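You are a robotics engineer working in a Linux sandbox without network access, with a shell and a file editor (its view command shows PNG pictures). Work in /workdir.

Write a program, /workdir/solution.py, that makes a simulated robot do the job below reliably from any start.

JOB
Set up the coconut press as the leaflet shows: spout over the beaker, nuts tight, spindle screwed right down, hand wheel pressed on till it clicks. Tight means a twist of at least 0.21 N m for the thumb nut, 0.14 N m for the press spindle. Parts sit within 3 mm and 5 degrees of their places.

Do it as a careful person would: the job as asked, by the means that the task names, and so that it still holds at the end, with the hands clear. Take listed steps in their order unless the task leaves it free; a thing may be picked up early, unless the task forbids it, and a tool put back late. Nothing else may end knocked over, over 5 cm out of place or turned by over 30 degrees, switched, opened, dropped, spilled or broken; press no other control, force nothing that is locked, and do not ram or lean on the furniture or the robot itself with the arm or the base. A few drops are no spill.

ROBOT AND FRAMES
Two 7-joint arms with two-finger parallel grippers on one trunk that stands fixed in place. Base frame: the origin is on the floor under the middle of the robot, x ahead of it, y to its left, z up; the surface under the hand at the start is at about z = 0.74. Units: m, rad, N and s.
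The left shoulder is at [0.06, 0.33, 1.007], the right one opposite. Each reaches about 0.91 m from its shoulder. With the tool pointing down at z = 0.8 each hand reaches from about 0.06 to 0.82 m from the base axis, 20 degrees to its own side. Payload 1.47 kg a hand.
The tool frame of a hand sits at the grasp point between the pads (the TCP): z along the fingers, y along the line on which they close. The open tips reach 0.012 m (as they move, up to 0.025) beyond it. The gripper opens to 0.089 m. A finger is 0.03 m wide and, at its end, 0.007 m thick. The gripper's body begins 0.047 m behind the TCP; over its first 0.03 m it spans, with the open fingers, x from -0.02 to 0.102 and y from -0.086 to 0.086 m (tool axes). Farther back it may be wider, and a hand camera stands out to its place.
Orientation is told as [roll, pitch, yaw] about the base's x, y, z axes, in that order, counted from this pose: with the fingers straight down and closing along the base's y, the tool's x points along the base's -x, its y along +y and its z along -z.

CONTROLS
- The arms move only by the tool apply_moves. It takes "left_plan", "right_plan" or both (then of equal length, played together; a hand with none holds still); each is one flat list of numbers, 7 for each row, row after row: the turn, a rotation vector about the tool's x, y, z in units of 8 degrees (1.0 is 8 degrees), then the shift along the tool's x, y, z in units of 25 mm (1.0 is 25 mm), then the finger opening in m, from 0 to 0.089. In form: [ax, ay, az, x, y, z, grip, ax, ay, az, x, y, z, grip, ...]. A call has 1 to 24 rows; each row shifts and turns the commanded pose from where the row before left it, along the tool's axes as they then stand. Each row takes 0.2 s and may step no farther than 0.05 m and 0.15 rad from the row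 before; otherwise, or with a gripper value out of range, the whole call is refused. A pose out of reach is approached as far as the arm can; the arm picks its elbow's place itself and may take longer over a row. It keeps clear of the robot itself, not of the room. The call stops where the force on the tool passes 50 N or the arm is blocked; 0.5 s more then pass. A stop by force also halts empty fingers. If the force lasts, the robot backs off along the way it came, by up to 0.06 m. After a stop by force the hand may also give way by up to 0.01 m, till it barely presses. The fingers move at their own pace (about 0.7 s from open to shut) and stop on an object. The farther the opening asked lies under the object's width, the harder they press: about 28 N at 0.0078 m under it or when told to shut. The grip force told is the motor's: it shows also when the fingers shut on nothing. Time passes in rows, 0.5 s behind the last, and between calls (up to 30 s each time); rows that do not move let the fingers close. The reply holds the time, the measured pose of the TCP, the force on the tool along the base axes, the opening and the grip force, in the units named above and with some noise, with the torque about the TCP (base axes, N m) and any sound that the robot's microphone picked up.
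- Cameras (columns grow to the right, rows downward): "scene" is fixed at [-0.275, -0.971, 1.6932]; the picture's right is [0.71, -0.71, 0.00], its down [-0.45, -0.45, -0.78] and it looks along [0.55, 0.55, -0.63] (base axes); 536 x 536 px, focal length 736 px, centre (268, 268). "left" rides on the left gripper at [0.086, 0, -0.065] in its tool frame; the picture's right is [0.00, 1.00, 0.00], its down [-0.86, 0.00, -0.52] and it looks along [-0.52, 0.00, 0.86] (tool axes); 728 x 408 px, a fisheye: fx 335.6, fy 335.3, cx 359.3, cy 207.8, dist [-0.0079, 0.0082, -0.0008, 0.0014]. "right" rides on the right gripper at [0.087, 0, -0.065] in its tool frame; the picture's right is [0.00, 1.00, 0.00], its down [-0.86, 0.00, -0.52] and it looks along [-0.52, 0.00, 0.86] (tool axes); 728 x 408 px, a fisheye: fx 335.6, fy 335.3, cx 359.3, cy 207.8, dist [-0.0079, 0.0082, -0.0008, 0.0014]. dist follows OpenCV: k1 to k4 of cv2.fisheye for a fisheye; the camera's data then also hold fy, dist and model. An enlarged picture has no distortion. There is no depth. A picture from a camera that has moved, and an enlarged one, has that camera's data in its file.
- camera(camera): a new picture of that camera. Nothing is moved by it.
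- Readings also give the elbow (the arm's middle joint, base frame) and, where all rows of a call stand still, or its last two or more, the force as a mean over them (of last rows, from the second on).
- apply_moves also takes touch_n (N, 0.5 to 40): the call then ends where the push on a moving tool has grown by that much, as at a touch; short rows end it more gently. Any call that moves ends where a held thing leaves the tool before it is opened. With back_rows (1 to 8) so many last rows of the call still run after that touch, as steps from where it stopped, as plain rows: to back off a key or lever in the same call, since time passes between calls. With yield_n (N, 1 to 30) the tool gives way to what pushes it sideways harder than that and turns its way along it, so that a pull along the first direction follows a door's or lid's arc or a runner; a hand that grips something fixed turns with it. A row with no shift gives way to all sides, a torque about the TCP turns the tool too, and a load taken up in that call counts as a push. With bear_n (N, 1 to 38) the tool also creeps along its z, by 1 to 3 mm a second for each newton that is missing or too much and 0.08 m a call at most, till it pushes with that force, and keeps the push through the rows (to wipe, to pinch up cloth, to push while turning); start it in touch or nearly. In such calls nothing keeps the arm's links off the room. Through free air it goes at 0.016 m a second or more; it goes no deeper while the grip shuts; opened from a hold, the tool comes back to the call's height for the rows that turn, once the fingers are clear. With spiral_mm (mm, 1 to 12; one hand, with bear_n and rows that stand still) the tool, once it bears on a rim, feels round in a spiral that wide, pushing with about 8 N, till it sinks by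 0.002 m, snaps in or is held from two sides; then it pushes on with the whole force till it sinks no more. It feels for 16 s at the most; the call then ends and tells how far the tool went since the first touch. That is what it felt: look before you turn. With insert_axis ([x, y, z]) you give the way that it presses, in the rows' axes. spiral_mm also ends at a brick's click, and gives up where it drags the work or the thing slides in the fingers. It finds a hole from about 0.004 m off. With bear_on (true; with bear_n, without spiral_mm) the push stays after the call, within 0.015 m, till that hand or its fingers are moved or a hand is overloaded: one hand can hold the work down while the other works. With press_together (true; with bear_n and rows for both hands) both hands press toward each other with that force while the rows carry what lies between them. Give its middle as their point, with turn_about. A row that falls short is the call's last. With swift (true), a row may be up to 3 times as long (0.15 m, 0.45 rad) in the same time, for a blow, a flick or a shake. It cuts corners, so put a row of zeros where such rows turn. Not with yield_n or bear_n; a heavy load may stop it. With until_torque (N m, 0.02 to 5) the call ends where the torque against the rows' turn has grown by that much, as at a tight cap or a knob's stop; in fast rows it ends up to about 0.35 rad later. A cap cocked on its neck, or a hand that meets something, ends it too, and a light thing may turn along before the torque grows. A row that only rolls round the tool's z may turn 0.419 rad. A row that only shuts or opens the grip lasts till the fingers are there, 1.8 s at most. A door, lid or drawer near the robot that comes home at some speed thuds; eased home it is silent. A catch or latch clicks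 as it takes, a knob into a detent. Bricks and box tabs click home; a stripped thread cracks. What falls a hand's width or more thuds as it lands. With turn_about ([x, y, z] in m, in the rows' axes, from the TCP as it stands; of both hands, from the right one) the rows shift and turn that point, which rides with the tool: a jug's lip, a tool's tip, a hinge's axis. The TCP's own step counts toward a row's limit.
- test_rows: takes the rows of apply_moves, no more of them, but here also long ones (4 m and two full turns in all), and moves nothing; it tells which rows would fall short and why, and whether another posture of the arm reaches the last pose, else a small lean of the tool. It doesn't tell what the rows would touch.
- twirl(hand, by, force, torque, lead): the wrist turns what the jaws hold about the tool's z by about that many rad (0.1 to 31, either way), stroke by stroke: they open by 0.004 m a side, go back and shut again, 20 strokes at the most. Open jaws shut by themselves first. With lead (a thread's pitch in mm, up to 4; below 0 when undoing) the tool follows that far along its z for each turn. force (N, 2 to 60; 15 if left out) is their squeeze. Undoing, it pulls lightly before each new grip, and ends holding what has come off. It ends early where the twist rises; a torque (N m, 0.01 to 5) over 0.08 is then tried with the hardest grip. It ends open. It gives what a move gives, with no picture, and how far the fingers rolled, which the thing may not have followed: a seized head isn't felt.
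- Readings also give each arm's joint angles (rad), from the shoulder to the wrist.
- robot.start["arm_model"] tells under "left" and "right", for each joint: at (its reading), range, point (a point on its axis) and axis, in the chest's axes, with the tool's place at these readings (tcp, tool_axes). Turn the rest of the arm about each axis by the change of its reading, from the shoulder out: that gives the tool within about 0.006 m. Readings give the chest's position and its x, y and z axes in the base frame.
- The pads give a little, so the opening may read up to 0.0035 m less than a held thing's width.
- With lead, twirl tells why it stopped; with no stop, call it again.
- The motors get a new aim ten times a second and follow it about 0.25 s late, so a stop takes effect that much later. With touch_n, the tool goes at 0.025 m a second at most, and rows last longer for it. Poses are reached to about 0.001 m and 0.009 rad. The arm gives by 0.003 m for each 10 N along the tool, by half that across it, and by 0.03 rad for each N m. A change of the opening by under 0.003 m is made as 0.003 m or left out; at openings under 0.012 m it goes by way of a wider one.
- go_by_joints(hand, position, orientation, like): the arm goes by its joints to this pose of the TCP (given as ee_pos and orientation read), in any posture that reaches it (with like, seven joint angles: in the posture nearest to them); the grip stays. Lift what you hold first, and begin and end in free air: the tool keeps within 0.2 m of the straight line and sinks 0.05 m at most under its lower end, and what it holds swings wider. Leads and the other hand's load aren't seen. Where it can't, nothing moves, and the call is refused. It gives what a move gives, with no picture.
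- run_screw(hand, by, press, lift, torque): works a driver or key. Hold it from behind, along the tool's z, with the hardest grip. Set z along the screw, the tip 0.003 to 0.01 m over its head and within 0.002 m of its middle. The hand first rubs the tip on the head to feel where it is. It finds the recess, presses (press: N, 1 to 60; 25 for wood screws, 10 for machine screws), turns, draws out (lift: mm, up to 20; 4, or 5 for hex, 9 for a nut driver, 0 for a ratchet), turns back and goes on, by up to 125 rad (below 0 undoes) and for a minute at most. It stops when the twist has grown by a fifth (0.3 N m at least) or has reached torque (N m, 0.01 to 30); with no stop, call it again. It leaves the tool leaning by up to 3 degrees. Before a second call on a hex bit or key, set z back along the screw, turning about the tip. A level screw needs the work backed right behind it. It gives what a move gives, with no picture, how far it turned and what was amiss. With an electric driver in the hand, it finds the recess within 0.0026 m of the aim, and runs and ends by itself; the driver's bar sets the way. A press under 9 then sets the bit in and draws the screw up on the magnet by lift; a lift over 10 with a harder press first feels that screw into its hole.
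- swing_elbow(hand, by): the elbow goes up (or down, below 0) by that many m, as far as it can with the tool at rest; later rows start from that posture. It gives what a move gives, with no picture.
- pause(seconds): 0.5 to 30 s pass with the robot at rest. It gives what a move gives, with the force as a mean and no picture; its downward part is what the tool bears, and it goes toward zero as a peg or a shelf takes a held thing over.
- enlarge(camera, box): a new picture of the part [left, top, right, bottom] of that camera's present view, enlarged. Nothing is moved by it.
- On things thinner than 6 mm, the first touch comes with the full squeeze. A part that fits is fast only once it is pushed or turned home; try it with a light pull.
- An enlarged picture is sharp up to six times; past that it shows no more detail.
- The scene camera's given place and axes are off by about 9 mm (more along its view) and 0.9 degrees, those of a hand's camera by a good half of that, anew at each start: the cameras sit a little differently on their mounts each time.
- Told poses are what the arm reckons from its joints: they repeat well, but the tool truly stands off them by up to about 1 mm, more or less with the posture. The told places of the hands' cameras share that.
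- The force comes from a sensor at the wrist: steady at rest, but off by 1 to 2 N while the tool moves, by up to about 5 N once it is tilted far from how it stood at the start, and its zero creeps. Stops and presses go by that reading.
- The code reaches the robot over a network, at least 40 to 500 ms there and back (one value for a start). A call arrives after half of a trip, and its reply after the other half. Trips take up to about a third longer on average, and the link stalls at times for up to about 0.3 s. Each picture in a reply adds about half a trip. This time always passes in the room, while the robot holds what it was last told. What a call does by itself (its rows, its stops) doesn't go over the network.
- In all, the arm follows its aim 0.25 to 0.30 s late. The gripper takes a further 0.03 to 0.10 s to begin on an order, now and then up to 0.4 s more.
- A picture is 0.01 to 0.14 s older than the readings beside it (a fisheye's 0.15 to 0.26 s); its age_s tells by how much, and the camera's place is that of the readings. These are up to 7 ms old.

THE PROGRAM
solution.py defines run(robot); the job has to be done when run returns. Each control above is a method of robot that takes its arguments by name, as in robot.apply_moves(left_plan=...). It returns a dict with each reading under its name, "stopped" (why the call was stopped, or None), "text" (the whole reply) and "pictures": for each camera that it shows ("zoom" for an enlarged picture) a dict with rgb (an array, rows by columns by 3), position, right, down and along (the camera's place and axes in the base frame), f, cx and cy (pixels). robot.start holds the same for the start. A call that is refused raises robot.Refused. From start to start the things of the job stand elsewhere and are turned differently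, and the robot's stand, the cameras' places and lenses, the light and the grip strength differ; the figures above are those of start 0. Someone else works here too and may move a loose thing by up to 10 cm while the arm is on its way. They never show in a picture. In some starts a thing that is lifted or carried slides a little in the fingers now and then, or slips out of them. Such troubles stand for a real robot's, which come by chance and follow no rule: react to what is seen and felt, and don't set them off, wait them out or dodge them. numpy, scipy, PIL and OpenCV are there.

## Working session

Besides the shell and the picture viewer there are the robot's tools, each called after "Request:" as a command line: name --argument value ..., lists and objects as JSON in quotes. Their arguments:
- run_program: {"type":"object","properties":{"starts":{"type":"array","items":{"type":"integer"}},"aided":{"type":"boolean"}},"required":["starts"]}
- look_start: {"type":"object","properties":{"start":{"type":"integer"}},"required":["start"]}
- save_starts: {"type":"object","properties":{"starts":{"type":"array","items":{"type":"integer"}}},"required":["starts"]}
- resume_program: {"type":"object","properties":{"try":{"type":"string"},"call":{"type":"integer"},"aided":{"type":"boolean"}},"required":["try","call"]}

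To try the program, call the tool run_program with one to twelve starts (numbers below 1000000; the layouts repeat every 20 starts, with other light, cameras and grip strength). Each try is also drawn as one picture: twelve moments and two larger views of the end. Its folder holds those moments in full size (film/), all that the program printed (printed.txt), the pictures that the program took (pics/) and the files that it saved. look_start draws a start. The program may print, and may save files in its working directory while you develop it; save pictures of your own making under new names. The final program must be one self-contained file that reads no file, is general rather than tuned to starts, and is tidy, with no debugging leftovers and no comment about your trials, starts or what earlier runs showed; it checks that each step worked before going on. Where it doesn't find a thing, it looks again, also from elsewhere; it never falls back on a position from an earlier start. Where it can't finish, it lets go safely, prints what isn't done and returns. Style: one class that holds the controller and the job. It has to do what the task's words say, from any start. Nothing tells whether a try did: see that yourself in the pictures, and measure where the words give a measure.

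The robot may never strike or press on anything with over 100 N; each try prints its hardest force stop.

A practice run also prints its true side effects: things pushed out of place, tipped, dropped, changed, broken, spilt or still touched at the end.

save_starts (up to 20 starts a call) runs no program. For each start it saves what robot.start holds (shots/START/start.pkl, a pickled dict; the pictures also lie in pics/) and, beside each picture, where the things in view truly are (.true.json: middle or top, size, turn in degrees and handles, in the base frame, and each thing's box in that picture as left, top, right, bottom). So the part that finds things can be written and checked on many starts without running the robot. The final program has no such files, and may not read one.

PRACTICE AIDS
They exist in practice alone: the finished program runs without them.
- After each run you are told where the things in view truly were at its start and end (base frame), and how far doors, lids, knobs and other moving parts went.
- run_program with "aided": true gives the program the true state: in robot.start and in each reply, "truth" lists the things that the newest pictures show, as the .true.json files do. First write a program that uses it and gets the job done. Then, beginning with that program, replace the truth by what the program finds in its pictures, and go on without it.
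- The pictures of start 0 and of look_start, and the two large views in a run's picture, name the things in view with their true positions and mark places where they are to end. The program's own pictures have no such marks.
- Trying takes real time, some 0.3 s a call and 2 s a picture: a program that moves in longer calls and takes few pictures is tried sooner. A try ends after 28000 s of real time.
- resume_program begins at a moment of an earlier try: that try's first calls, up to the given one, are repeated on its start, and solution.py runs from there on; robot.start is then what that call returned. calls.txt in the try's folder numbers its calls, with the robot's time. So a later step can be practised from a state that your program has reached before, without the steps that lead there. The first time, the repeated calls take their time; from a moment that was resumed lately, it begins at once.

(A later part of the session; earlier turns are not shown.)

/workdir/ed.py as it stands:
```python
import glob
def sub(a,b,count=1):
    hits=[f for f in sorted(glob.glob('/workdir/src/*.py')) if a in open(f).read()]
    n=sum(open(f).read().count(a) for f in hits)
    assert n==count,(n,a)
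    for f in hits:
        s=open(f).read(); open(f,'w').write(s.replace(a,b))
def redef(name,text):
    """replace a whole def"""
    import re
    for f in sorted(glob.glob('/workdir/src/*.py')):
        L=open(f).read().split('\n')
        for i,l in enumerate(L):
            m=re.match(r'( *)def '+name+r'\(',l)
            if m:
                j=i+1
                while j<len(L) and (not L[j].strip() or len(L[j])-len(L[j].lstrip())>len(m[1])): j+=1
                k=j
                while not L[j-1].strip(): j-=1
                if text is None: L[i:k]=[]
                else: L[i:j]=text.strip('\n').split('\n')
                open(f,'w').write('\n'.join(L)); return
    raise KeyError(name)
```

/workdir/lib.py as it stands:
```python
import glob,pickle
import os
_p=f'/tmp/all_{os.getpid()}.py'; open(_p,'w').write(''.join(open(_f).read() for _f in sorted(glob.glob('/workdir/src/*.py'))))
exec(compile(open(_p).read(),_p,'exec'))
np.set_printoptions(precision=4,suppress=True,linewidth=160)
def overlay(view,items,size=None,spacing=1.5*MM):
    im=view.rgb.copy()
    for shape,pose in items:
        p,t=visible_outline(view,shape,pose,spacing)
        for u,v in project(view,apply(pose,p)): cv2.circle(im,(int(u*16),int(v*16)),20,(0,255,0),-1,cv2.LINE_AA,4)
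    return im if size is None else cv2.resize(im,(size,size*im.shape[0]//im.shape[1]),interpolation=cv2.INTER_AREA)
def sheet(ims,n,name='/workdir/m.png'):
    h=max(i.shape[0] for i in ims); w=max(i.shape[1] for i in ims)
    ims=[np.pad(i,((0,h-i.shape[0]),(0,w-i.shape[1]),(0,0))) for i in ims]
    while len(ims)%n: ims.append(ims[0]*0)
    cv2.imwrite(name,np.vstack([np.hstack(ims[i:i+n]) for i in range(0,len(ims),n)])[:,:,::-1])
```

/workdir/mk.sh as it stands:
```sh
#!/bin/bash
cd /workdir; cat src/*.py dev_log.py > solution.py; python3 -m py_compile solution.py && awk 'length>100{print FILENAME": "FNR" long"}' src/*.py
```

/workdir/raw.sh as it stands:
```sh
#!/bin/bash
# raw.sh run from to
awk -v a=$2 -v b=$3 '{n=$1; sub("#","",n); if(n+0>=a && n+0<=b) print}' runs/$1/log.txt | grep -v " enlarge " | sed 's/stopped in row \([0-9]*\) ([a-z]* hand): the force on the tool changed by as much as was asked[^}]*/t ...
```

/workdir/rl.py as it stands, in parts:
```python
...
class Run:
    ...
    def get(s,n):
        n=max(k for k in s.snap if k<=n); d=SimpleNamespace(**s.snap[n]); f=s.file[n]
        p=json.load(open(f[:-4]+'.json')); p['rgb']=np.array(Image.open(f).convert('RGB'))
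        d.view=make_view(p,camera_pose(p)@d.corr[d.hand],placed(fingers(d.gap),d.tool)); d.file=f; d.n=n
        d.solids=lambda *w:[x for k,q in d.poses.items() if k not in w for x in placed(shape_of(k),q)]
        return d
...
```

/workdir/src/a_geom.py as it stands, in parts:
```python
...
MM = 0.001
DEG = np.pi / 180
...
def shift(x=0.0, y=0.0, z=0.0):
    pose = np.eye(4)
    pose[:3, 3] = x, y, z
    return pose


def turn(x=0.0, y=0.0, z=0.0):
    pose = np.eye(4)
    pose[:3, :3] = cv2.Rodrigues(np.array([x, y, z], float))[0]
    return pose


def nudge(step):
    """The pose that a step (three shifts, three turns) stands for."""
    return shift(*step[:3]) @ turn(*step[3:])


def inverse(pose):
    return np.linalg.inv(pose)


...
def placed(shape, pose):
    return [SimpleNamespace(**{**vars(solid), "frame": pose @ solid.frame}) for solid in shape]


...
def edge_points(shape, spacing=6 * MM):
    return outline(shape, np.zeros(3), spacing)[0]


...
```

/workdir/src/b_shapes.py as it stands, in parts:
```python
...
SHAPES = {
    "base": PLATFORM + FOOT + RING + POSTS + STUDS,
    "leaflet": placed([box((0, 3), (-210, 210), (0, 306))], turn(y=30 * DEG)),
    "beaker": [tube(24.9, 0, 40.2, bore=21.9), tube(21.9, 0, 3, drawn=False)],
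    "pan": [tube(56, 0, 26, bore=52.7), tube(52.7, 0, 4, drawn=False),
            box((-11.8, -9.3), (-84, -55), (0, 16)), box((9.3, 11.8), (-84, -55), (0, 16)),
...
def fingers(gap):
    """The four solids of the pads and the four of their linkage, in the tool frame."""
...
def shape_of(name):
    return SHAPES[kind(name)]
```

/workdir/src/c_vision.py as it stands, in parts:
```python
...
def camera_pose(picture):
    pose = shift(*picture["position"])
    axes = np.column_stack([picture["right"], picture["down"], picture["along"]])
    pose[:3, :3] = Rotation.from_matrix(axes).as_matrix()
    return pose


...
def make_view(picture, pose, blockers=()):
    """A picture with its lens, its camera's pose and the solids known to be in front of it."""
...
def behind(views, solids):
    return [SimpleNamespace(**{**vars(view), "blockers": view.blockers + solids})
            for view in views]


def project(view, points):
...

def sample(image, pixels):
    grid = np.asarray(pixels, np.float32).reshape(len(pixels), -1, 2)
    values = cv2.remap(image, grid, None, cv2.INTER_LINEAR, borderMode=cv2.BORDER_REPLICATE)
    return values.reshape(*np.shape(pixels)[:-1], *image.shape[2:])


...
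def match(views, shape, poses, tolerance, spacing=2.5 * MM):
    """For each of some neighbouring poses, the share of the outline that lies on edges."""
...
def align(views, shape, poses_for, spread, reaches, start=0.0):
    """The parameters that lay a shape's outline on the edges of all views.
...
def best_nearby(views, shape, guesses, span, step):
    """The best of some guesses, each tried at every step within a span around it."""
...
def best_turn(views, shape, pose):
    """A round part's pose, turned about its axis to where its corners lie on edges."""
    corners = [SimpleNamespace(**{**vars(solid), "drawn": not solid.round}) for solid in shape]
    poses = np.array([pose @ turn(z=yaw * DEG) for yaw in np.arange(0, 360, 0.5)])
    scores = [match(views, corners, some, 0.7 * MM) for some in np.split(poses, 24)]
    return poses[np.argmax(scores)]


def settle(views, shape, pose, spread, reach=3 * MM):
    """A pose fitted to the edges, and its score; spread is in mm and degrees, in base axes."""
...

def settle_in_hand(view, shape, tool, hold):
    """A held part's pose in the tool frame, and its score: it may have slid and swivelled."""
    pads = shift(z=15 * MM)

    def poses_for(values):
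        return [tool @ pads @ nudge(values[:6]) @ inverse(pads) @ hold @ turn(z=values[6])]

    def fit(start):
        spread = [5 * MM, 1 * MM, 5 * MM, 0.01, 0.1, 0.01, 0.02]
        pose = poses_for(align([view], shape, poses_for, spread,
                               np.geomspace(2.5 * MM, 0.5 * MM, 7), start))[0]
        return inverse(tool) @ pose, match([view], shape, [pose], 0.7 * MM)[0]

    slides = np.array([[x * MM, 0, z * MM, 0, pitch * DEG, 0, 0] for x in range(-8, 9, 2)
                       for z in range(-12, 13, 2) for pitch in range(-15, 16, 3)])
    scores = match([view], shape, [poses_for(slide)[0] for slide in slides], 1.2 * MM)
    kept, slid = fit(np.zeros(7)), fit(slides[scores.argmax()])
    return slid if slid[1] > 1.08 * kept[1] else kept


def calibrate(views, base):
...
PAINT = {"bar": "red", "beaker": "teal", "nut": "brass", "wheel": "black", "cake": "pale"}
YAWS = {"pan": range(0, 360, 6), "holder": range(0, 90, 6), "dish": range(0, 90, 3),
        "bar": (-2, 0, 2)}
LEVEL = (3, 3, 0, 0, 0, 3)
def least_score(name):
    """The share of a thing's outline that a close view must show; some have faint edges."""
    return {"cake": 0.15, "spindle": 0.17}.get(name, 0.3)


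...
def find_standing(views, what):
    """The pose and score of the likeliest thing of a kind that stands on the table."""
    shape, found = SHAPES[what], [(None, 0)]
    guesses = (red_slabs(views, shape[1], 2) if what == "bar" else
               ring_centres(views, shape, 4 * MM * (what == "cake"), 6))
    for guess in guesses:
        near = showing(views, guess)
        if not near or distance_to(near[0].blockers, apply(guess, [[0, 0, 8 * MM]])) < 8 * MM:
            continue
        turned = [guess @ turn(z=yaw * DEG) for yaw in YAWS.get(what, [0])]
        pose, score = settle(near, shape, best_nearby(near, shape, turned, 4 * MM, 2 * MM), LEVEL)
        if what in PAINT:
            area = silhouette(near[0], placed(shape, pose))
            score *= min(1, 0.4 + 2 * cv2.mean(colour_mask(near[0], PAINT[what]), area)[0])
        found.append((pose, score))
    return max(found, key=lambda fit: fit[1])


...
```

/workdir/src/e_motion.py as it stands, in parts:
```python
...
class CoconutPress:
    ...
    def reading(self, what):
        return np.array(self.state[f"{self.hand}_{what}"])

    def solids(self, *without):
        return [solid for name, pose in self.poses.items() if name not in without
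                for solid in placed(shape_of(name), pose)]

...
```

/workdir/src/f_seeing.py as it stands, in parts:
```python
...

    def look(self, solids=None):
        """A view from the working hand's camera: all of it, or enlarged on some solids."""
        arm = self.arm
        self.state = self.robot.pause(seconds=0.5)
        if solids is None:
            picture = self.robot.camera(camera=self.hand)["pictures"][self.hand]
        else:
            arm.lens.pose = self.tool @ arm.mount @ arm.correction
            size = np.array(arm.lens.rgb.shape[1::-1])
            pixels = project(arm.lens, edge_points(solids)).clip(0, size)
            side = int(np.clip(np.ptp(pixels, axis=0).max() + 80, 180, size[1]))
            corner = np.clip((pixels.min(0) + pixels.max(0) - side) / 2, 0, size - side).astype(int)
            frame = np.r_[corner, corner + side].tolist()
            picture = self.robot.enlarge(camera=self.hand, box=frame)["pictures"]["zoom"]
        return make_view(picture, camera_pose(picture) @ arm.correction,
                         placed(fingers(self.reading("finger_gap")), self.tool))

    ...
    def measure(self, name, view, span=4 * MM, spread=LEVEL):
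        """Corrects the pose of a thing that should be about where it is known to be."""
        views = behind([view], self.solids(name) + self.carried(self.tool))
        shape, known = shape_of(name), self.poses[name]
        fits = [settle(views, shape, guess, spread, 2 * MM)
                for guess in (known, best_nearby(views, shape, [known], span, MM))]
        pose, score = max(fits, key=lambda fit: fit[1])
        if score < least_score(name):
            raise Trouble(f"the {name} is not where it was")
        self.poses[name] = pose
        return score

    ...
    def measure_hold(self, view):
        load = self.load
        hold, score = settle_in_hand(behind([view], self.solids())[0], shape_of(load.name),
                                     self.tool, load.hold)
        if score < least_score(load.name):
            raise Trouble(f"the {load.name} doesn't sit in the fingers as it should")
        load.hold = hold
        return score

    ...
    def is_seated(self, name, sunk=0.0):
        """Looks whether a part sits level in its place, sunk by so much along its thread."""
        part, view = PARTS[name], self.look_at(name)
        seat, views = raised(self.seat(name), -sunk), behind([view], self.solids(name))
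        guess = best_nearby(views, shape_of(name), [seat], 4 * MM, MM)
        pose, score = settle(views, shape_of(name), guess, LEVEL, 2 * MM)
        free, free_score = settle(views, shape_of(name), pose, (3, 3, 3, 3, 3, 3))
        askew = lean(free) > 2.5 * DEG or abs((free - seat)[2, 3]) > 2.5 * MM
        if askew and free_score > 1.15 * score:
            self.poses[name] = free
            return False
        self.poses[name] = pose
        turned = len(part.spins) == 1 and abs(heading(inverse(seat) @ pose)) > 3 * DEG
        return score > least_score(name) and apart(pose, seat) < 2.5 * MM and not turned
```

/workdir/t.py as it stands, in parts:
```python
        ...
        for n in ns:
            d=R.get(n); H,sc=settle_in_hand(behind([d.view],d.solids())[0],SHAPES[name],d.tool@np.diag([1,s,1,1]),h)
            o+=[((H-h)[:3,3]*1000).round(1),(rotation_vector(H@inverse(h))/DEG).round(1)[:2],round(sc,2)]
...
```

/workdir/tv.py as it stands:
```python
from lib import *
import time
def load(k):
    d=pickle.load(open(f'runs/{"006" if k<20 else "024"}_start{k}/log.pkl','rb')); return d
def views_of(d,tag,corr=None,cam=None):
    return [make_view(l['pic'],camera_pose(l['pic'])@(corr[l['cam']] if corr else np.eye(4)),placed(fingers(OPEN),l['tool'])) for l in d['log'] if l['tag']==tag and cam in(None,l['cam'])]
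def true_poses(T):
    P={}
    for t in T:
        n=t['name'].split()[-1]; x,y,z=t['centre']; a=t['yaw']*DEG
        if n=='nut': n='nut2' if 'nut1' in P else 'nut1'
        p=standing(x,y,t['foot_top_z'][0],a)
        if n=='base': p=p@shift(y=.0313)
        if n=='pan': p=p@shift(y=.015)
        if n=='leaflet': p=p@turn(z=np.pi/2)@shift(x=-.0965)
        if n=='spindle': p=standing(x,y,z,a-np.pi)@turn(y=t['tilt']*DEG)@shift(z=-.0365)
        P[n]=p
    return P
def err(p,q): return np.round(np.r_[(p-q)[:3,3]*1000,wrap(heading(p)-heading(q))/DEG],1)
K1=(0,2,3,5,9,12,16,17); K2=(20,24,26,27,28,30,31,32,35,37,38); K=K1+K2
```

```bash
cd /workdir && python3 - <<'E'
from ed import *
redef('settle_in_hand','''
def settle_in_hand(view, shape, tool, hold):
    """A held part's pose in the tool frame, and its score: it may have slid and swivelled."""
    pads = shift(z=15 * MM)

    def poses_for(values):
        return [tool @ pads @ nudge(values[:6]) @ inverse(pads) @ hold @ turn(z=values[6])]

    def fit(start, play):
        spread = [play, MM, play, 0.003, 20 * play, 0.01, 0.02]
        pose = poses_for(align([view], shape, poses_for, spread,
                               np.geomspace(2.5 * MM, 0.5 * MM, 7), start))[0]
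        return inverse(tool) @ pose, match([view], shape, [pose], 0.7 * MM)[0]

    slides = np.array([[x * MM, 0, z * MM, 0, pitch * DEG, 0, 0] for x in range(-8, 9, 2)
                       for z in range(-12, 13, 2) for pitch in range(-15, 16, 3)])
    scores = match([view], shape, [poses_for(slide)[0] for slide in slides], 1.2 * MM)
    kept, slid = fit(np.zeros(7), 0.05 * MM), fit(slides[scores.argmax()], 5 * MM)
    return slid if slid[1] > 1.06 * kept[1] else kept
''')
sub('''        hold, score = settle_in_hand(behind([view], self.solids())[0], shape_of(load.name),
                                     self.tool, load.hold)
''','''        shape, squash = shape_of(load.name), np.eye(4)
        if load.name == "cake":
            squash[1, 1] = self.reading("finger_gap") / (2 * shape[0].half[1])
        hold, score = settle_in_hand(behind([view], self.solids())[0], shape, self.tool @ squash,
                                     load.hold)
''')
redef('look','''
    def look(self, solids=None):
        """A view from the working hand's camera, enlarged on some solids if that pays."""
        arm = self.arm
        self.state = self.robot.pause(seconds=0.5)
        arm.lens.pose = self.tool @ arm.mount @ arm.correction
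        frame = solids and frame_around(arm.lens, solids)
        if frame:
            picture = self.robot.enlarge(camera=self.hand, box=frame)["pictures"]["zoom"]
        else:
            picture = self.robot.camera(camera=self.hand)["pictures"][self.hand]
        return make_view(picture, camera_pose(picture) @ arm.correction,
                         placed(fingers(self.reading("finger_gap")), self.tool))
''')
sub('''def sample(image''','''def frame_around(view, solids):
    """A square part of the picture that holds some solids; None if it is too wide to enlarge."""
    size = np.array(view.rgb.shape[1::-1])
    pixels = project(view, edge_points(solids)).clip(0, size)
    side = int(np.clip(np.ptp(pixels, axis=0).max() + 70, 180, size[1]))
    corner = np.clip((pixels.min(0) + pixels.max(0) - side) / 2, 0, size - side).astype(int)
    farthest = np.linalg.norm((np.abs(corner + side / 2 - view.centre) + side / 2) / view.focal)
    return np.r_[corner, corner + side].tolist() if farthest < 61 * DEG else None


def sample(image''')
sub('''        pose, score = max(fits, key=lambda fit: fit[1])
        if score < least_score(name):''','''        pose, score = max(fits, key=lambda fit: fit[1])
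        if name == "pan" and name not in self.fitted:
            pose, score = settle(views, shape, best_turn(views, shape, pose), spread, MM)
        if score < least_score(name):''')
sub('''        guess = best_nearby(views, shape_of(name), [seat], 4 * MM, MM)
''','''        guess = best_nearby(views, shape_of(name), [seat], 4 * MM, MM)
        if name == "pan":
            guess = best_turn(views, SHAPES["pan"], guess)
''')
sub('''        if what in PAINT:
''','''        if what == "pan":
            pose, score = settle(near, shape, best_turn(near, shape, pose), LEVEL, MM)
        if what in PAINT:
''')
sub('''YAWS = {"pan": range(0, 360, 6), "holder": range(0, 90, 6), "dish": range(0, 90, 3),
        "bar": (-2, 0, 2)}''','''YAWS = {"holder": range(0, 90, 6), "dish": range(0, 90, 3), "bar": (-2, 0, 2)}''')
E
cat tv2.py; ./mk.sh
```

```text
from tv import *
import sys
C=pickle.load(open('corr.pkl','rb'))
for k in K[int(sys.argv[1])::2]:
    d=load(k); T=true_poses(d['truth']); V=views_of(d,'survey',C[k]); Z=views_of(d,'spindle',C[k]); t=time.time()
    B,s=find_base(views_of(d,'survey')); o=f"{k} base {apart(B,T['base'])*1000:.0f}/{wrap(heading(B)-heading(T['base']))/DEG:.0f}"
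    P={'base':T['base']}; P['leaflet']=find_leaflet(V); o+=f" leaf {apart(P['leaflet'],T['leaflet'])*1000:.0f}"
    sol=lambda:sum([placed(SHAPES[kind(n)],p) for n,p in P.items()],[])
    for n in('bar','pan','basket','plate','wheel','beaker','cake','1 nut','2 nut','holder'):
        P[n],s=find_standing(behind(V,sol()),kind(n))
        e=min(apart(P[n],T[m]) for m in T if m.startswith(kind(n)))
        o+=f" {kind(n)[:4]} {s:.2f}:{e*1000:.0f}"+(f"/{wrap((heading(P[n])-heading(T[n]))*(4 if n=='holder' else 1))/DEG/(4 if n=='holder' else 1):.0f}" if n in('pan','holder') else '')
    g=at_height(P['cake'],TABLE_Z)
    P['dish']=best_nearby(showing(behind(V,sol()),g),SHAPES['dish'],[g@turn(z=y*DEG) for y in YAWS['dish']],6*MM,3*MM)
    o+=f" dish {wrap((heading(P['dish'])-heading(T['dish']))*4)/DEG/4:.0f}"
    c=T['spindle']@shift(z=.0365)
    o+=f" spot {apart(glittering_spots(behind(V,sol()),3)[0],c)*1000:.0f} t{time.time()-t:.0f}"
    for z in Z:
        p,s=find_spindle(behind([z],sol())); o+=f" {s:.2f}:{np.linalg.norm((p@shift(z=.0365)-c)[:3,3])*1000:.0f}/{lean(p)/DEG:.0f}"
    print(o,f"t{time.time()-t:.0f}",flush=True)
```

Request:
run_program --starts '[9,3,28,17]' --aided true

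```text
start 9: the program ran to its end; ended at 482 s after 248 calls; force stops 0; side effects: none; picture: runs/026_start9/film.png
truly, at the start (base frame, m): coconut press base middle [0.406, 0.087, 0.838], turned 87.0 degrees; milk beaker middle [0.366, 0.258, 0.76], turned -14.0 degrees; spout pan middle [0.584, 0.323, 0.753], turned -98.0 degrees; press basket middle [0.757, 0.391, 0.771], turned 138.0 degrees; grated coconut cake middle [0.435, 0.491, 0.768], turned -63.0 degrees; pressing plate middle [0.597, 0.084, 0.759], turned 141.0 degrees; cross bar middle [0.582, -0.282, 0.75], turned -81.0 degrees; thumb nut middle [0.465, -0.176, 0.748], turned -109.0 degrees; thumb nut middle [0.369, -0.253, 0.748], turned 151.0 degrees; press spindle middle [0.386, -0.095, 0.752], turned 107.0 degrees; hand wheel middle [0.474, -0.312, 0.756], turned -149.0 degrees; spindle holder middle [0.525, -0.11, 0.755], turned -90.0 degrees; coconut dish middle [0.435, 0.491, 0.745], turned -63.0 degrees
truly, at the end (base frame, m): coconut press base middle [0.406, 0.087, 0.838], turned 87.0 degrees; milk beaker middle [0.469, 0.084, 0.775], turned -62.0 degrees; spout pan middle [0.388, 0.088, 0.819], turned 87.0 degrees; press basket middle [0.504, -0.104, 0.774], turned 11.0 degrees; grated coconut cake middle [0.37, 0.103, 0.837], turned -162.0 degrees; pressing plate middle [0.597, 0.084, 0.759], turned 141.0 degrees; cross bar middle [0.582, -0.282, 0.75], turned -81.0 degrees; thumb nut middle [0.465, -0.176, 0.748], turned -109.0 degrees; thumb nut middle [0.369, -0.253, 0.748], turned 151.0 degrees; press spindle middle [0.386, -0.095, 0.752], turned 107.0 degrees; hand wheel middle [0.474, -0.312, 0.756], turned -149.0 degrees; coconut dish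 middle [0.435, 0.491, 0.745], turned -63.0 degrees
Trying again: the cake is not where it was.
Stopped: the cake was not found. Not done: cake, plate, bar, first nut, second nut, spindle, wheel.

start 3: the program ran to its end; ended at 510 s after 251 calls; force stops 0; side effects: press cake on the floor; picture: runs/026_start3/film.png
truly, at the start (base frame, m): coconut press base middle [0.598, -0.03, 0.838], turned -180.0 degrees; milk beaker middle [0.378, 0.148, 0.76], turned 92.0 degrees; spout pan middle [0.568, 0.196, 0.753], turned 98.0 degrees; press basket middle [0.672, 0.443, 0.771], turned 109.0 degrees; grated coconut cake middle [0.525, 0.357, 0.768], turned -80.0 degrees; pressing plate middle [0.417, 0.015, 0.759], turned -124.0 degrees; cross bar middle [0.75, -0.375, 0.75], turned -147.0 degrees; thumb nut middle [0.463, -0.363, 0.748], turned 110.0 degrees; thumb nut middle [0.524, -0.458, 0.748], turned -48.0 degrees; press spindle middle [0.572, -0.182, 0.752], turned 16.0 degrees; hand wheel middle [0.368, -0.182, 0.756], turned -41.0 degrees; spindle holder middle [0.525, -0.26, 0.755], turned -90.0 degrees; coconut dish middle [0.525, 0.357, 0.745], turned -80.0 degrees
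truly, at the end (base frame, m): coconut press base middle [0.598, -0.03, 0.838], turned -180.0 degrees; milk beaker middle [0.598, 0.032, 0.775], turned 32.0 degrees; spout pan middle [0.598, -0.047, 0.819], turned -180.0 degrees; press basket middle [0.551, 0.538, 0.783], turned -107.0 degrees; grated coconut cake middle [0.703, 0.961, 0.028], turned 29.0 degrees; pressing plate middle [0.417, 0.015, 0.759], turned -124.0 degrees; cross bar middle [0.75, -0.375, 0.75], turned -147.0 degrees; thumb nut middle [0.463, -0.363, 0.748], turned 110.0 degrees; thumb nut middle [0.524, -0.458, 0.748], turned -48.0 degrees; press spindle middle [0.572, -0.182, 0.752], turned 16.0 degrees; hand wheel middle [0.368, -0.182, 0.756], turned -41.0 degrees; coconut dish middle [0.525, 0.357, 0.745], turned -80.0 degrees; spindle holder middle [0.525, -0.26, 0.755], turned -90.0 degrees
Trying again: the cake is not where it was.
Stopped: the cake was not found. Not done: cake, plate, bar, first nut, second nut, spindle, wheel.

start 28: the program ran to its end; ended at 492 s after 261 calls; force stops 0; side effects: press cake on the floor; picture: runs/026_start28/film.png
truly, at the start (base frame, m): coconut press base middle [0.481, -0.046, 0.838], turned -88.0 degrees; milk beaker middle [0.348, 0.127, 0.76], turned 135.0 degrees; spout pan middle [0.558, 0.181, 0.753], turned -89.0 degrees; press basket middle [0.546, 0.384, 0.771], turned -147.0 degrees; grated coconut cake middle [0.355, 0.322, 0.768], turned -97.0 degrees; pressing plate middle [0.324, -0.251, 0.759], turned -117.0 degrees; cross bar middle [0.564, -0.285, 0.75], turned -97.0 degrees; thumb nut middle [0.341, -0.431, 0.748], turned 44.0 degrees; thumb nut middle [0.292, -0.509, 0.748], turned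 -68.0 degrees; press spindle middle [0.419, -0.32, 0.752], turned -113.0 degrees; hand wheel middle [0.452, -0.461, 0.756], turned 175.0 degrees; coconut dish middle [0.355, 0.322, 0.745], turned -97.0 degrees; green sample pot middle [0.505, -0.94, 0.762], turned -90.0 degrees; spindle holder middle [0.475, -0.26, 0.755], turned -90.0 degrees
truly, at the end (base frame, m): 
Trying again: the cake is not where it was.
Stopped: the cake was not found. Not done: cake, plate, bar, first nut, second nut, spindle, wheel.

start 17: the program ran to its end; ended at 507 s after 254 calls; force stops 0; side effects: none; picture: runs/026_start17/film.png
truly, at the start (base frame, m): coconut press base middle [0.491, -0.024, 0.838], turned -3.0 degrees; milk beaker middle [0.263, 0.104, 0.76], turned 144.0 degrees; spout pan middle [0.502, 0.186, 0.753], turned -95.0 degrees; press basket middle [0.567, 0.38, 0.771], turned -155.0 degrees; grated coconut cake middle [0.298, 0.243, 0.768], turned -93.0 degrees; pressing plate middle [0.257, -0.027, 0.759], turned -79.0 degrees; cross bar middle [0.571, -0.257, 0.75], turned 163.0 degrees; thumb nut middle [0.259, -0.382, 0.748], turned -45.0 degrees; thumb nut middle [0.427, -0.534, 0.748], turned 93.0 degrees; press spindle middle [0.393, -0.264, 0.753], turned 66.0 degrees; hand wheel middle [0.528, -0.433, 0.756], turned 139.0 degrees; spindle holder middle [0.418, -0.303, 0.755], turned -101.0 degrees; coconut dish middle [0.298, 0.243, 0.745], turned -93.0 degrees; leaflet middle [0.751, 0.032, 0.873], turned -86.0 degrees
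truly, at the end (base frame, m): coconut press base middle [0.491, -0.024, 0.838], turned -3.0 degrees; milk beaker middle [0.488, -0.086, 0.775], turned 171.0 degrees; spout pan middle [0.491, -0.007, 0.819], turned -2.0 degrees; press basket middle [0.494, 0.007, 0.841], turned -91.0 degrees; grated coconut cake middle [0.502, 0.015, 0.834], turned -89.0 degrees; pressing plate middle [0.257, -0.027, 0.759], turned -79.0 degrees; cross bar middle [0.571, -0.257, 0.75], turned 163.0 degrees; thumb nut middle [0.259, -0.382, 0.748], turned -45.0 degrees; thumb nut middle [0.427, -0.534, 0.748], turned 93.0 degrees; press spindle middle [0.393, -0.264, 0.753], turned 66.0 degrees; hand wheel middle [0.528, -0.433, 0.756], turned 139.0 degrees; spindle holder middle [0.418, -0.303, 0.755], turned -101.0 degrees; coconut dish middle [0.298, 0.243, 0.745], turned -93.0 degrees
Trying again: the cake is not where it was.
Stopped: the cake was not found. Not done: cake, plate, bar, first nut, second nut, spindle, wheel.
```

```bash
cd /workdir && cat > st.sh <<'E'
#!/bin/bash
# st.sh run pattern  -> step trace from first match on
for d in runs/$1*; do echo "== $d"; grep -v '^  ' $d/log.txt | sed 's/ true \[[^]]*\]//; s/ lean 0.0\/0//; s/ ([0-9.]*s)$//' | sed -n "/${2:-.}/,${3:-\$}p" | cut -c1-170; done
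E
chmod +x st.sh; ./st.sh 026 "place cake"
```

```text
== runs/026_start17
#148 t323/586 > place cake
#148 < plan cake right grasp 0 cost 1.11 take 60 give 30 
#156 < measure cake 0.70 err [-0.8  0.1  0. ]
#159 < measure cake 0.64 err [-0.7  0.1  0. ]
#166 < measure_hold cake 0.58 slid [ 2.3 -0.  -0.2] [ 0.1  0.7 -0. ] err [1.7 1.7 1.9] lean 0.6/0
#166 < measure basket 0.74 err [-0.3  0.4  0. ]
#169 < measure_hold cake 0.53 slid [ 1.9 -0.5 -0.6] [ 0.1  0.2 -0. ] err [2.1 1.7 1.5] lean 0.5/1
#169 < measure basket 0.70 err [-0.3  0.6  0. ]
#175 < is_seated cake False off [ 1.9 -3.   0. ] ['0.07 z70.0 l0.0', '0.06 z69.3 l1.9'] err [  3.6  -1.4 -74. ]
#175 < plan cake right grasp 0 cost 1.02 take 45 give 30 
#180 !! measure the cake is not where it was
#180 t386/717 > free_hand 
#181 t390/725 > find_again cake
#250 !! find_again the cake was not found
#250 !! place the cake was not found
#250 t497/894 > free_hand 
== runs/026_start28
#150 t307/572 > place cake
#150 < plan cake left grasp 0 cost 1.10 take 0 give 45 
#155 < measure cake 0.71 err [ 0.4 -0.2  0. ]
#158 < measure cake 0.51 err [ 0.6 -0.3  0. ]
#166 < measure_hold cake 0.66 slid [-0.8 -0.1  0.6] [ 0. -1.  0.] err [ 0.1 -0.8  0.7] lean 1.0/0
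#166 < measure basket 0.76 err [-0.8  0.8  0. ]
#169 < measure_hold cake 0.65 slid [-0.9 -0.2  0.6] [-0.  -1.1 -0. ] err [-0.2 -0.4  0.3] lean 0.3/1
#169 < measure basket 0.77 err [-0.8  0.1  0. ]
#175 < is_seated cake False off [ 0.3 -2.4  0. ] ['0.03 z70.0 l0.0', '0.03 z71.6 l0.9'] err [  1.5  -3.3 -74. ]
#175 < plan cake right grasp 0 cost 1.01 take 150 give 150 
#184 < measure cake 0.17 err [ 144.  -570.2 -195. ] lean 0.0/1
#187 !! measure the cake is not where it was
#187 t380/736 > free_hand 
#188 t384/743 > find_again cake
#257 !! find_again the cake was not found
#257 !! place the cake was not found
#257 t483/933 > free_hand 
== runs/026_start3
#145 t320/573 > place cake
#145 < plan cake left grasp 0 cost 1.16 take 0 give 135 
#150 < measure cake 0.73 err [0.8 0.4 0. ]
#153 < measure cake 0.63 err [1.1 0.5 0. ]
#160 < measure_hold cake 0.64 slid [ 0.4 -0.3  0.2] [-0.  -0.5 -0. ] err [ 1.  -1.   0.7] lean 0.6/0
#160 < measure basket 0.80 err [ 0.3 -0.2  0. ]
#163 < measure_hold cake 0.64 slid [ 0.4 -0.5  0.2] [-0.1 -0.5 -0. ] err [ 1.2 -0.5  1.2] lean 0.2/1
#163 < measure basket 0.79 err [ 0.5 -0.   0. ]
#169 < is_seated cake False off [-0.   0.6  0. ] ['0.06 z70.0 l0.0', '0.05 z70.7 l1.5'] err [  1.5   0.6 -74. ]
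#169 < plan cake right grasp 0 cost 1.10 take -150 give -135 
#177 !! measure the cake is not where it was
#177 t387/718 > free_hand 
#178 t391/726 > find_again cake
#247 !! find_again the cake was not found
#247 !! place the cake was not found
#247 t499/931 > free_hand 
== runs/026_start9
#143 t304/559 > place cake
#143 < plan cake left grasp 0 cost 0.99 take 30 give -150 
#149 < measure cake 0.72 err [0.3 0.1 0. ]
#152 < measure cake 0.59 err [ 0.1 -0.3  0. ]
#160 < measure_hold cake 0.62 slid [-1.  -0.1  0.5] [ 0.2 -0.6  0. ] err [0.3 0.5 1.3] lean 0.9/0
#160 < measure basket 0.72 err [0.6 1.1 0. ]
#163 < measure_hold cake 0.62 slid [-0.6  0.3  1. ] [ 0.2 -0.7  0. ] err [-0.3 -0.6  0.3] lean 0.2/1
#163 < measure basket 0.70 err [0.2 0.4 0. ]
#169 < is_seated cake False off [ 2.5 -1.1  0. ] ['0.06 z70.0 l0.0', '0.08 z70.3 l1.4'] err [  2.7  -1.7 -74. ]
#169 < plan cake left grasp 0 cost 0.95 take -150 give -150 
#174 !! measure the cake is not where it was
#174 t363/679 > free_hand 
#175 t366/687 > find_again cake
#244 !! find_again the cake was not found
#244 !! place the cake was not found
#244 t472/851 > free_hand 
```

```bash
cd /workdir && ./raw.sh 026_start3 163 169; ./raw.sh 026_start17 169 175; ./raw.sh 025_start28 169 175;  cat > t.py <<'E'
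from rl import *
ims=[]
for r,ns in (('026_start3',(163,169)),('026_start17',(169,175))):
    R=Run(r)
    for n in ns: ims.append(cv2.resize(R.get(n).view.rgb,(500,500)))
sheet(ims,4)
E
python3 t.py
```

```text
#163 < measure_hold cake 0.64 slid [ 0.4 -0.5  0.2] [-0.1 -0.5 -0. ] err [ 1.2 -0.5  1.2] lean 0.2/1 true [0.597, -0.061, 0.905] (0.7s)
#163 < measure basket 0.79 err [ 0.5 -0.   0. ] lean 0.0/0 true [0.598, -0.062, 0.841] (0.5s)
  #164 t358 l  p [597.1 -61.2 202. ] o [-0.002, 0.012, 2.37] F [0.0, -0.3, -0.4] M [0.03, 0.0, 0.01] g 48.5 2.4 
  #165 t362 l {'touch_n': 4} p [597.8 -61.7 134. ] o [-0.002, 0.012, 2.37] F [-0.1, -0.1, -0.7] M [0.01, -0.01, 0.01] g 48.5 1.7 
  #166 t363 l  p [597.8 -61.8 134.1] o [-0.002, 0.014, 2.368] F [0.0, -0.5, -0.4] M [0.0, -0.05, 0.02] g 56.4 0.0 
  #167 t366 l  p [597.2 -61.8 209. ] o [-0.002, 0.012, 2.368] F [-0.1, -0.3, -2.6] M [0.03, -0.01, 0.0] g 56.1 0.0 
#169 < is_seated cake False off [-0.   0.6  0. ] ['0.06 z70.0 l0.0', '0.05 z70.7 l1.5'] err [  1.5   0.6 -74. ] lean 0.0/0 true [0.597, -0.062, 0.908] (0.6s)
#169 < plan cake right grasp 0 cost 1.10 take -150 give -135  (2.7s)
#169 < measure_hold cake 0.53 slid [ 1.9 -0.5 -0.6] [ 0.1  0.2 -0. ] err [2.1 1.7 1.5] lean 0.5/1 true [0.491, 0.007, 0.905] (0.5s)
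#169 < measure basket 0.70 err [-0.3  0.6  0. ] lean 0.0/0 true [0.494, 0.008, 0.841] (0.4s)
  #170 t368 r  p [492.7   7.5 200.7] o [0.007, -0.005, -2.647] F [-0.5, -0.1, -0.7] M [0.04, -0.1, 0.0] g 48.3 2.3 
  #171 t372 r {'touch_n': 4} p [492.2   7.5 134.5] o [0.007, -0.005, -2.647] F [-0.6, 0.0, -0.6] M [0.02, -0.1, -0.02] g 48.3 2.0 
  #172 t374 r  p [492.5   7.3 134.5] o [0.0, 0.002, -2.647] F [0.3, 0.1, -0.4] M [0.04, -0.16, -0.01] g 55.9 0.1 
  #173 t377 r  p [492.3   7.5 208.8] o [-0.002, -0.002, -2.648] F [-0.5, -0.2, -2.7] M [0.05, -0.08, -0.01] g 55.9 0.1 
#175 < is_seated cake False off [ 1.9 -3.   0. ] ['0.07 z70.0 l0.0', '0.06 z69.3 l1.9'] err [  3.6  -1.4 -74. ] lean 0.0/0 true [0.492, 0.007, 0.908] (0.7s)
#175 < plan cake right grasp 0 cost 1.02 take 45 give 30  (1.8s)
#169 < measure_hold cake 0.46 slid [-11.7   0.5   8.3] [-0.6 -5.4 -0. ] err [-5.   6.2 -7.2] lean 0.4/5 true [0.517, -0.05, 0.913] (0.5s)
#169 < measure basket 0.70 err [-0.4 -0.1  0. ] lean 0.0/0 true [0.513, -0.044, 0.841] (0.4s)
  #170 t336 l  p [514.7 -48.2 210.5] o [-0.005, 0.096, 2.124] F [0.1, -0.2, -0.8] M [0.05, 0.01, 0.0] g 48.4 2.8 
  #171 t341 l {'touch_n': 4} p [515.8 -48.4 142.7] o [-0.005, 0.096, 2.124] F [-0.2, -0.2, -0.8] M [0.04, -0.04, 0.01] g 48.4 1.6 {'stopped': "touch 19}
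  #172 t342 l  p [515.7 -48.2 143.9] o [-0.005, 0.096, 2.124] F [-0.7, 1.2, 0.8] M [0.01, -0.02, 0.02] g 58.0 0.1 
  #173 t345 l  p [511.2 -43.  217.6] o [-0.005, 0.096, 2.122] F [-0.3, -0.2, -0.1] M [0.04, -0.05, 0.02] g 58.0 0.0 
#175 < is_seated cake False off [ 0.2  1.8 -2.1] ['0.31 z70.0 l0.0', '0.45 z67.9 l8.4'] err [-4.2  5.9 -2.4] lean 8.4/0 true [0.519, -0.051, 0.834] (0.7s)
#175 < plan cake right grasp 0 cost 1.01 take 150 give 30  (2.2s)
```

View /workdir/m.png

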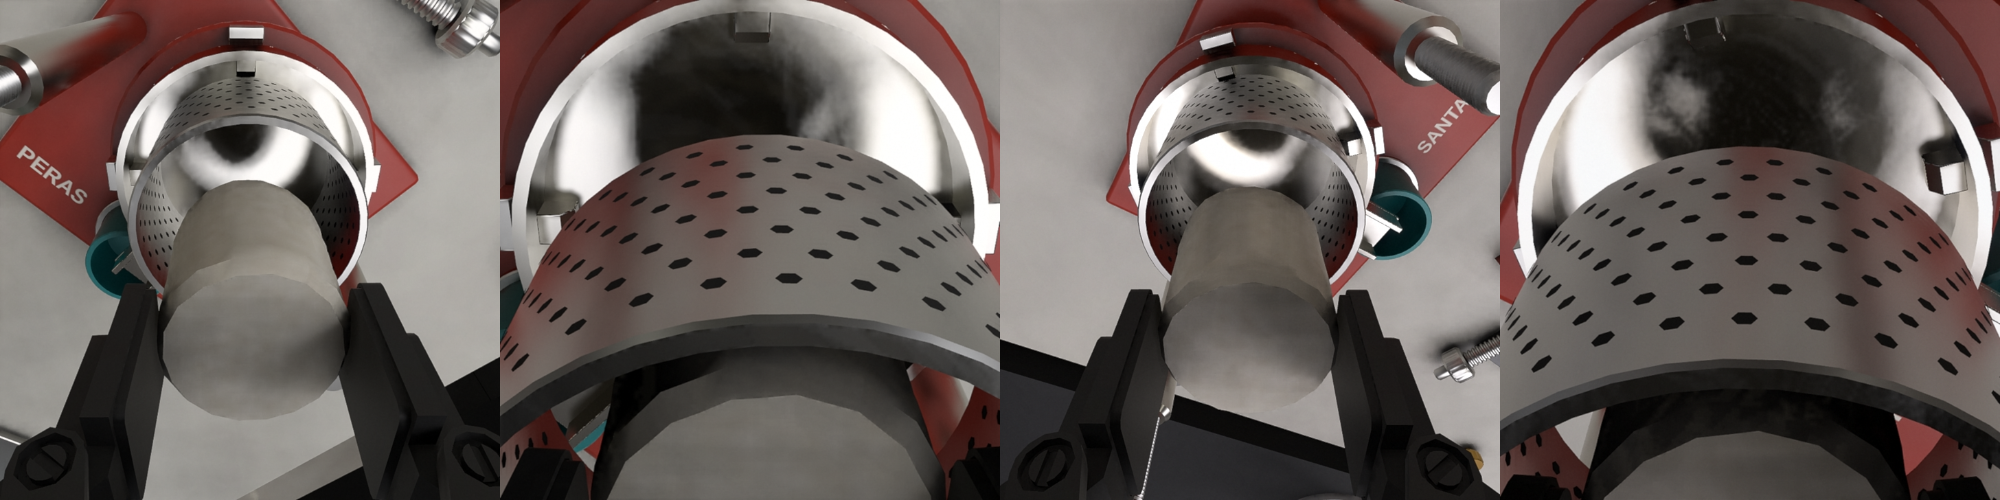

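```bash
cd /workdir && python3 - <<'E'
import json,glob
for k in (0,3,9,17):
    T=json.load(open(glob.glob(f'shots/{k}/pics/*scene.true.json')[0]))
    T=T if isinstance(T,list) else T['things'] if 'things' in T else T
    print([ (t['name'],t['size']) for t in T if 'cake' in t['name'] or 'basket' in t['name'] or 'plate' in t['name']])
E
grep -n -i "cake" dev_x1.py dev_x2.py | head -20; grep -l -i "cake" runs/0[01]*/log.txt runs/02[0-3]*/log.txt 2>/dev/null; sed -n 190,200p runs/026_start3/calls.txt
```

```text
[('press basket', [0.086, 0.086, 0.062]), ('grated coconut cake', [0.055, 0.054, 0.048]), ('pressing plate', [0.078, 0.078, 0.038])]
[('press basket', [0.086, 0.086, 0.062]), ('grated coconut cake', [0.055, 0.054, 0.048]), ('pressing plate', [0.078, 0.078, 0.038])]
[('press basket', [0.086, 0.086, 0.062]), ('grated coconut cake', [0.055, 0.054, 0.048]), ('pressing plate', [0.078, 0.078, 0.038])]
[('press basket', [0.086, 0.086, 0.062]), ('grated coconut cake', [0.055, 0.054, 0.048]), ('pressing plate', [0.078, 0.078, 0.038])]
dev_x1.py:22:        j.move(h,raised(Q,.07 if name in('cake','bar') else .025)); pic(h,name); say('goal',Q[:3,3]*1000-[0,0,740])
dev_x1.py:30:    transfer('left','cake',standing(.326,.392,.744,yaw=-45*DEG),B@standing(0,0,.070,45*DEG),.036,.055,.075,.0542,touch=2,release=.059)
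dev_x2.py:4:    def tr(name='cake'):
runs/010_start1/log.txt
runs/011_start1/log.txt
runs/012_start1/log.txt
runs/013_start1/log.txt
190 414.2 s apply_moves
191 415.5 s pause
192 415.8 s camera
193 420.6 s apply_moves
194 421.8 s apply_moves
195 423.1 s pause
196 423.3 s camera
197 426.0 s apply_moves
198 427.2 s apply_moves
199 428.4 s pause
200 428.7 s camera
```

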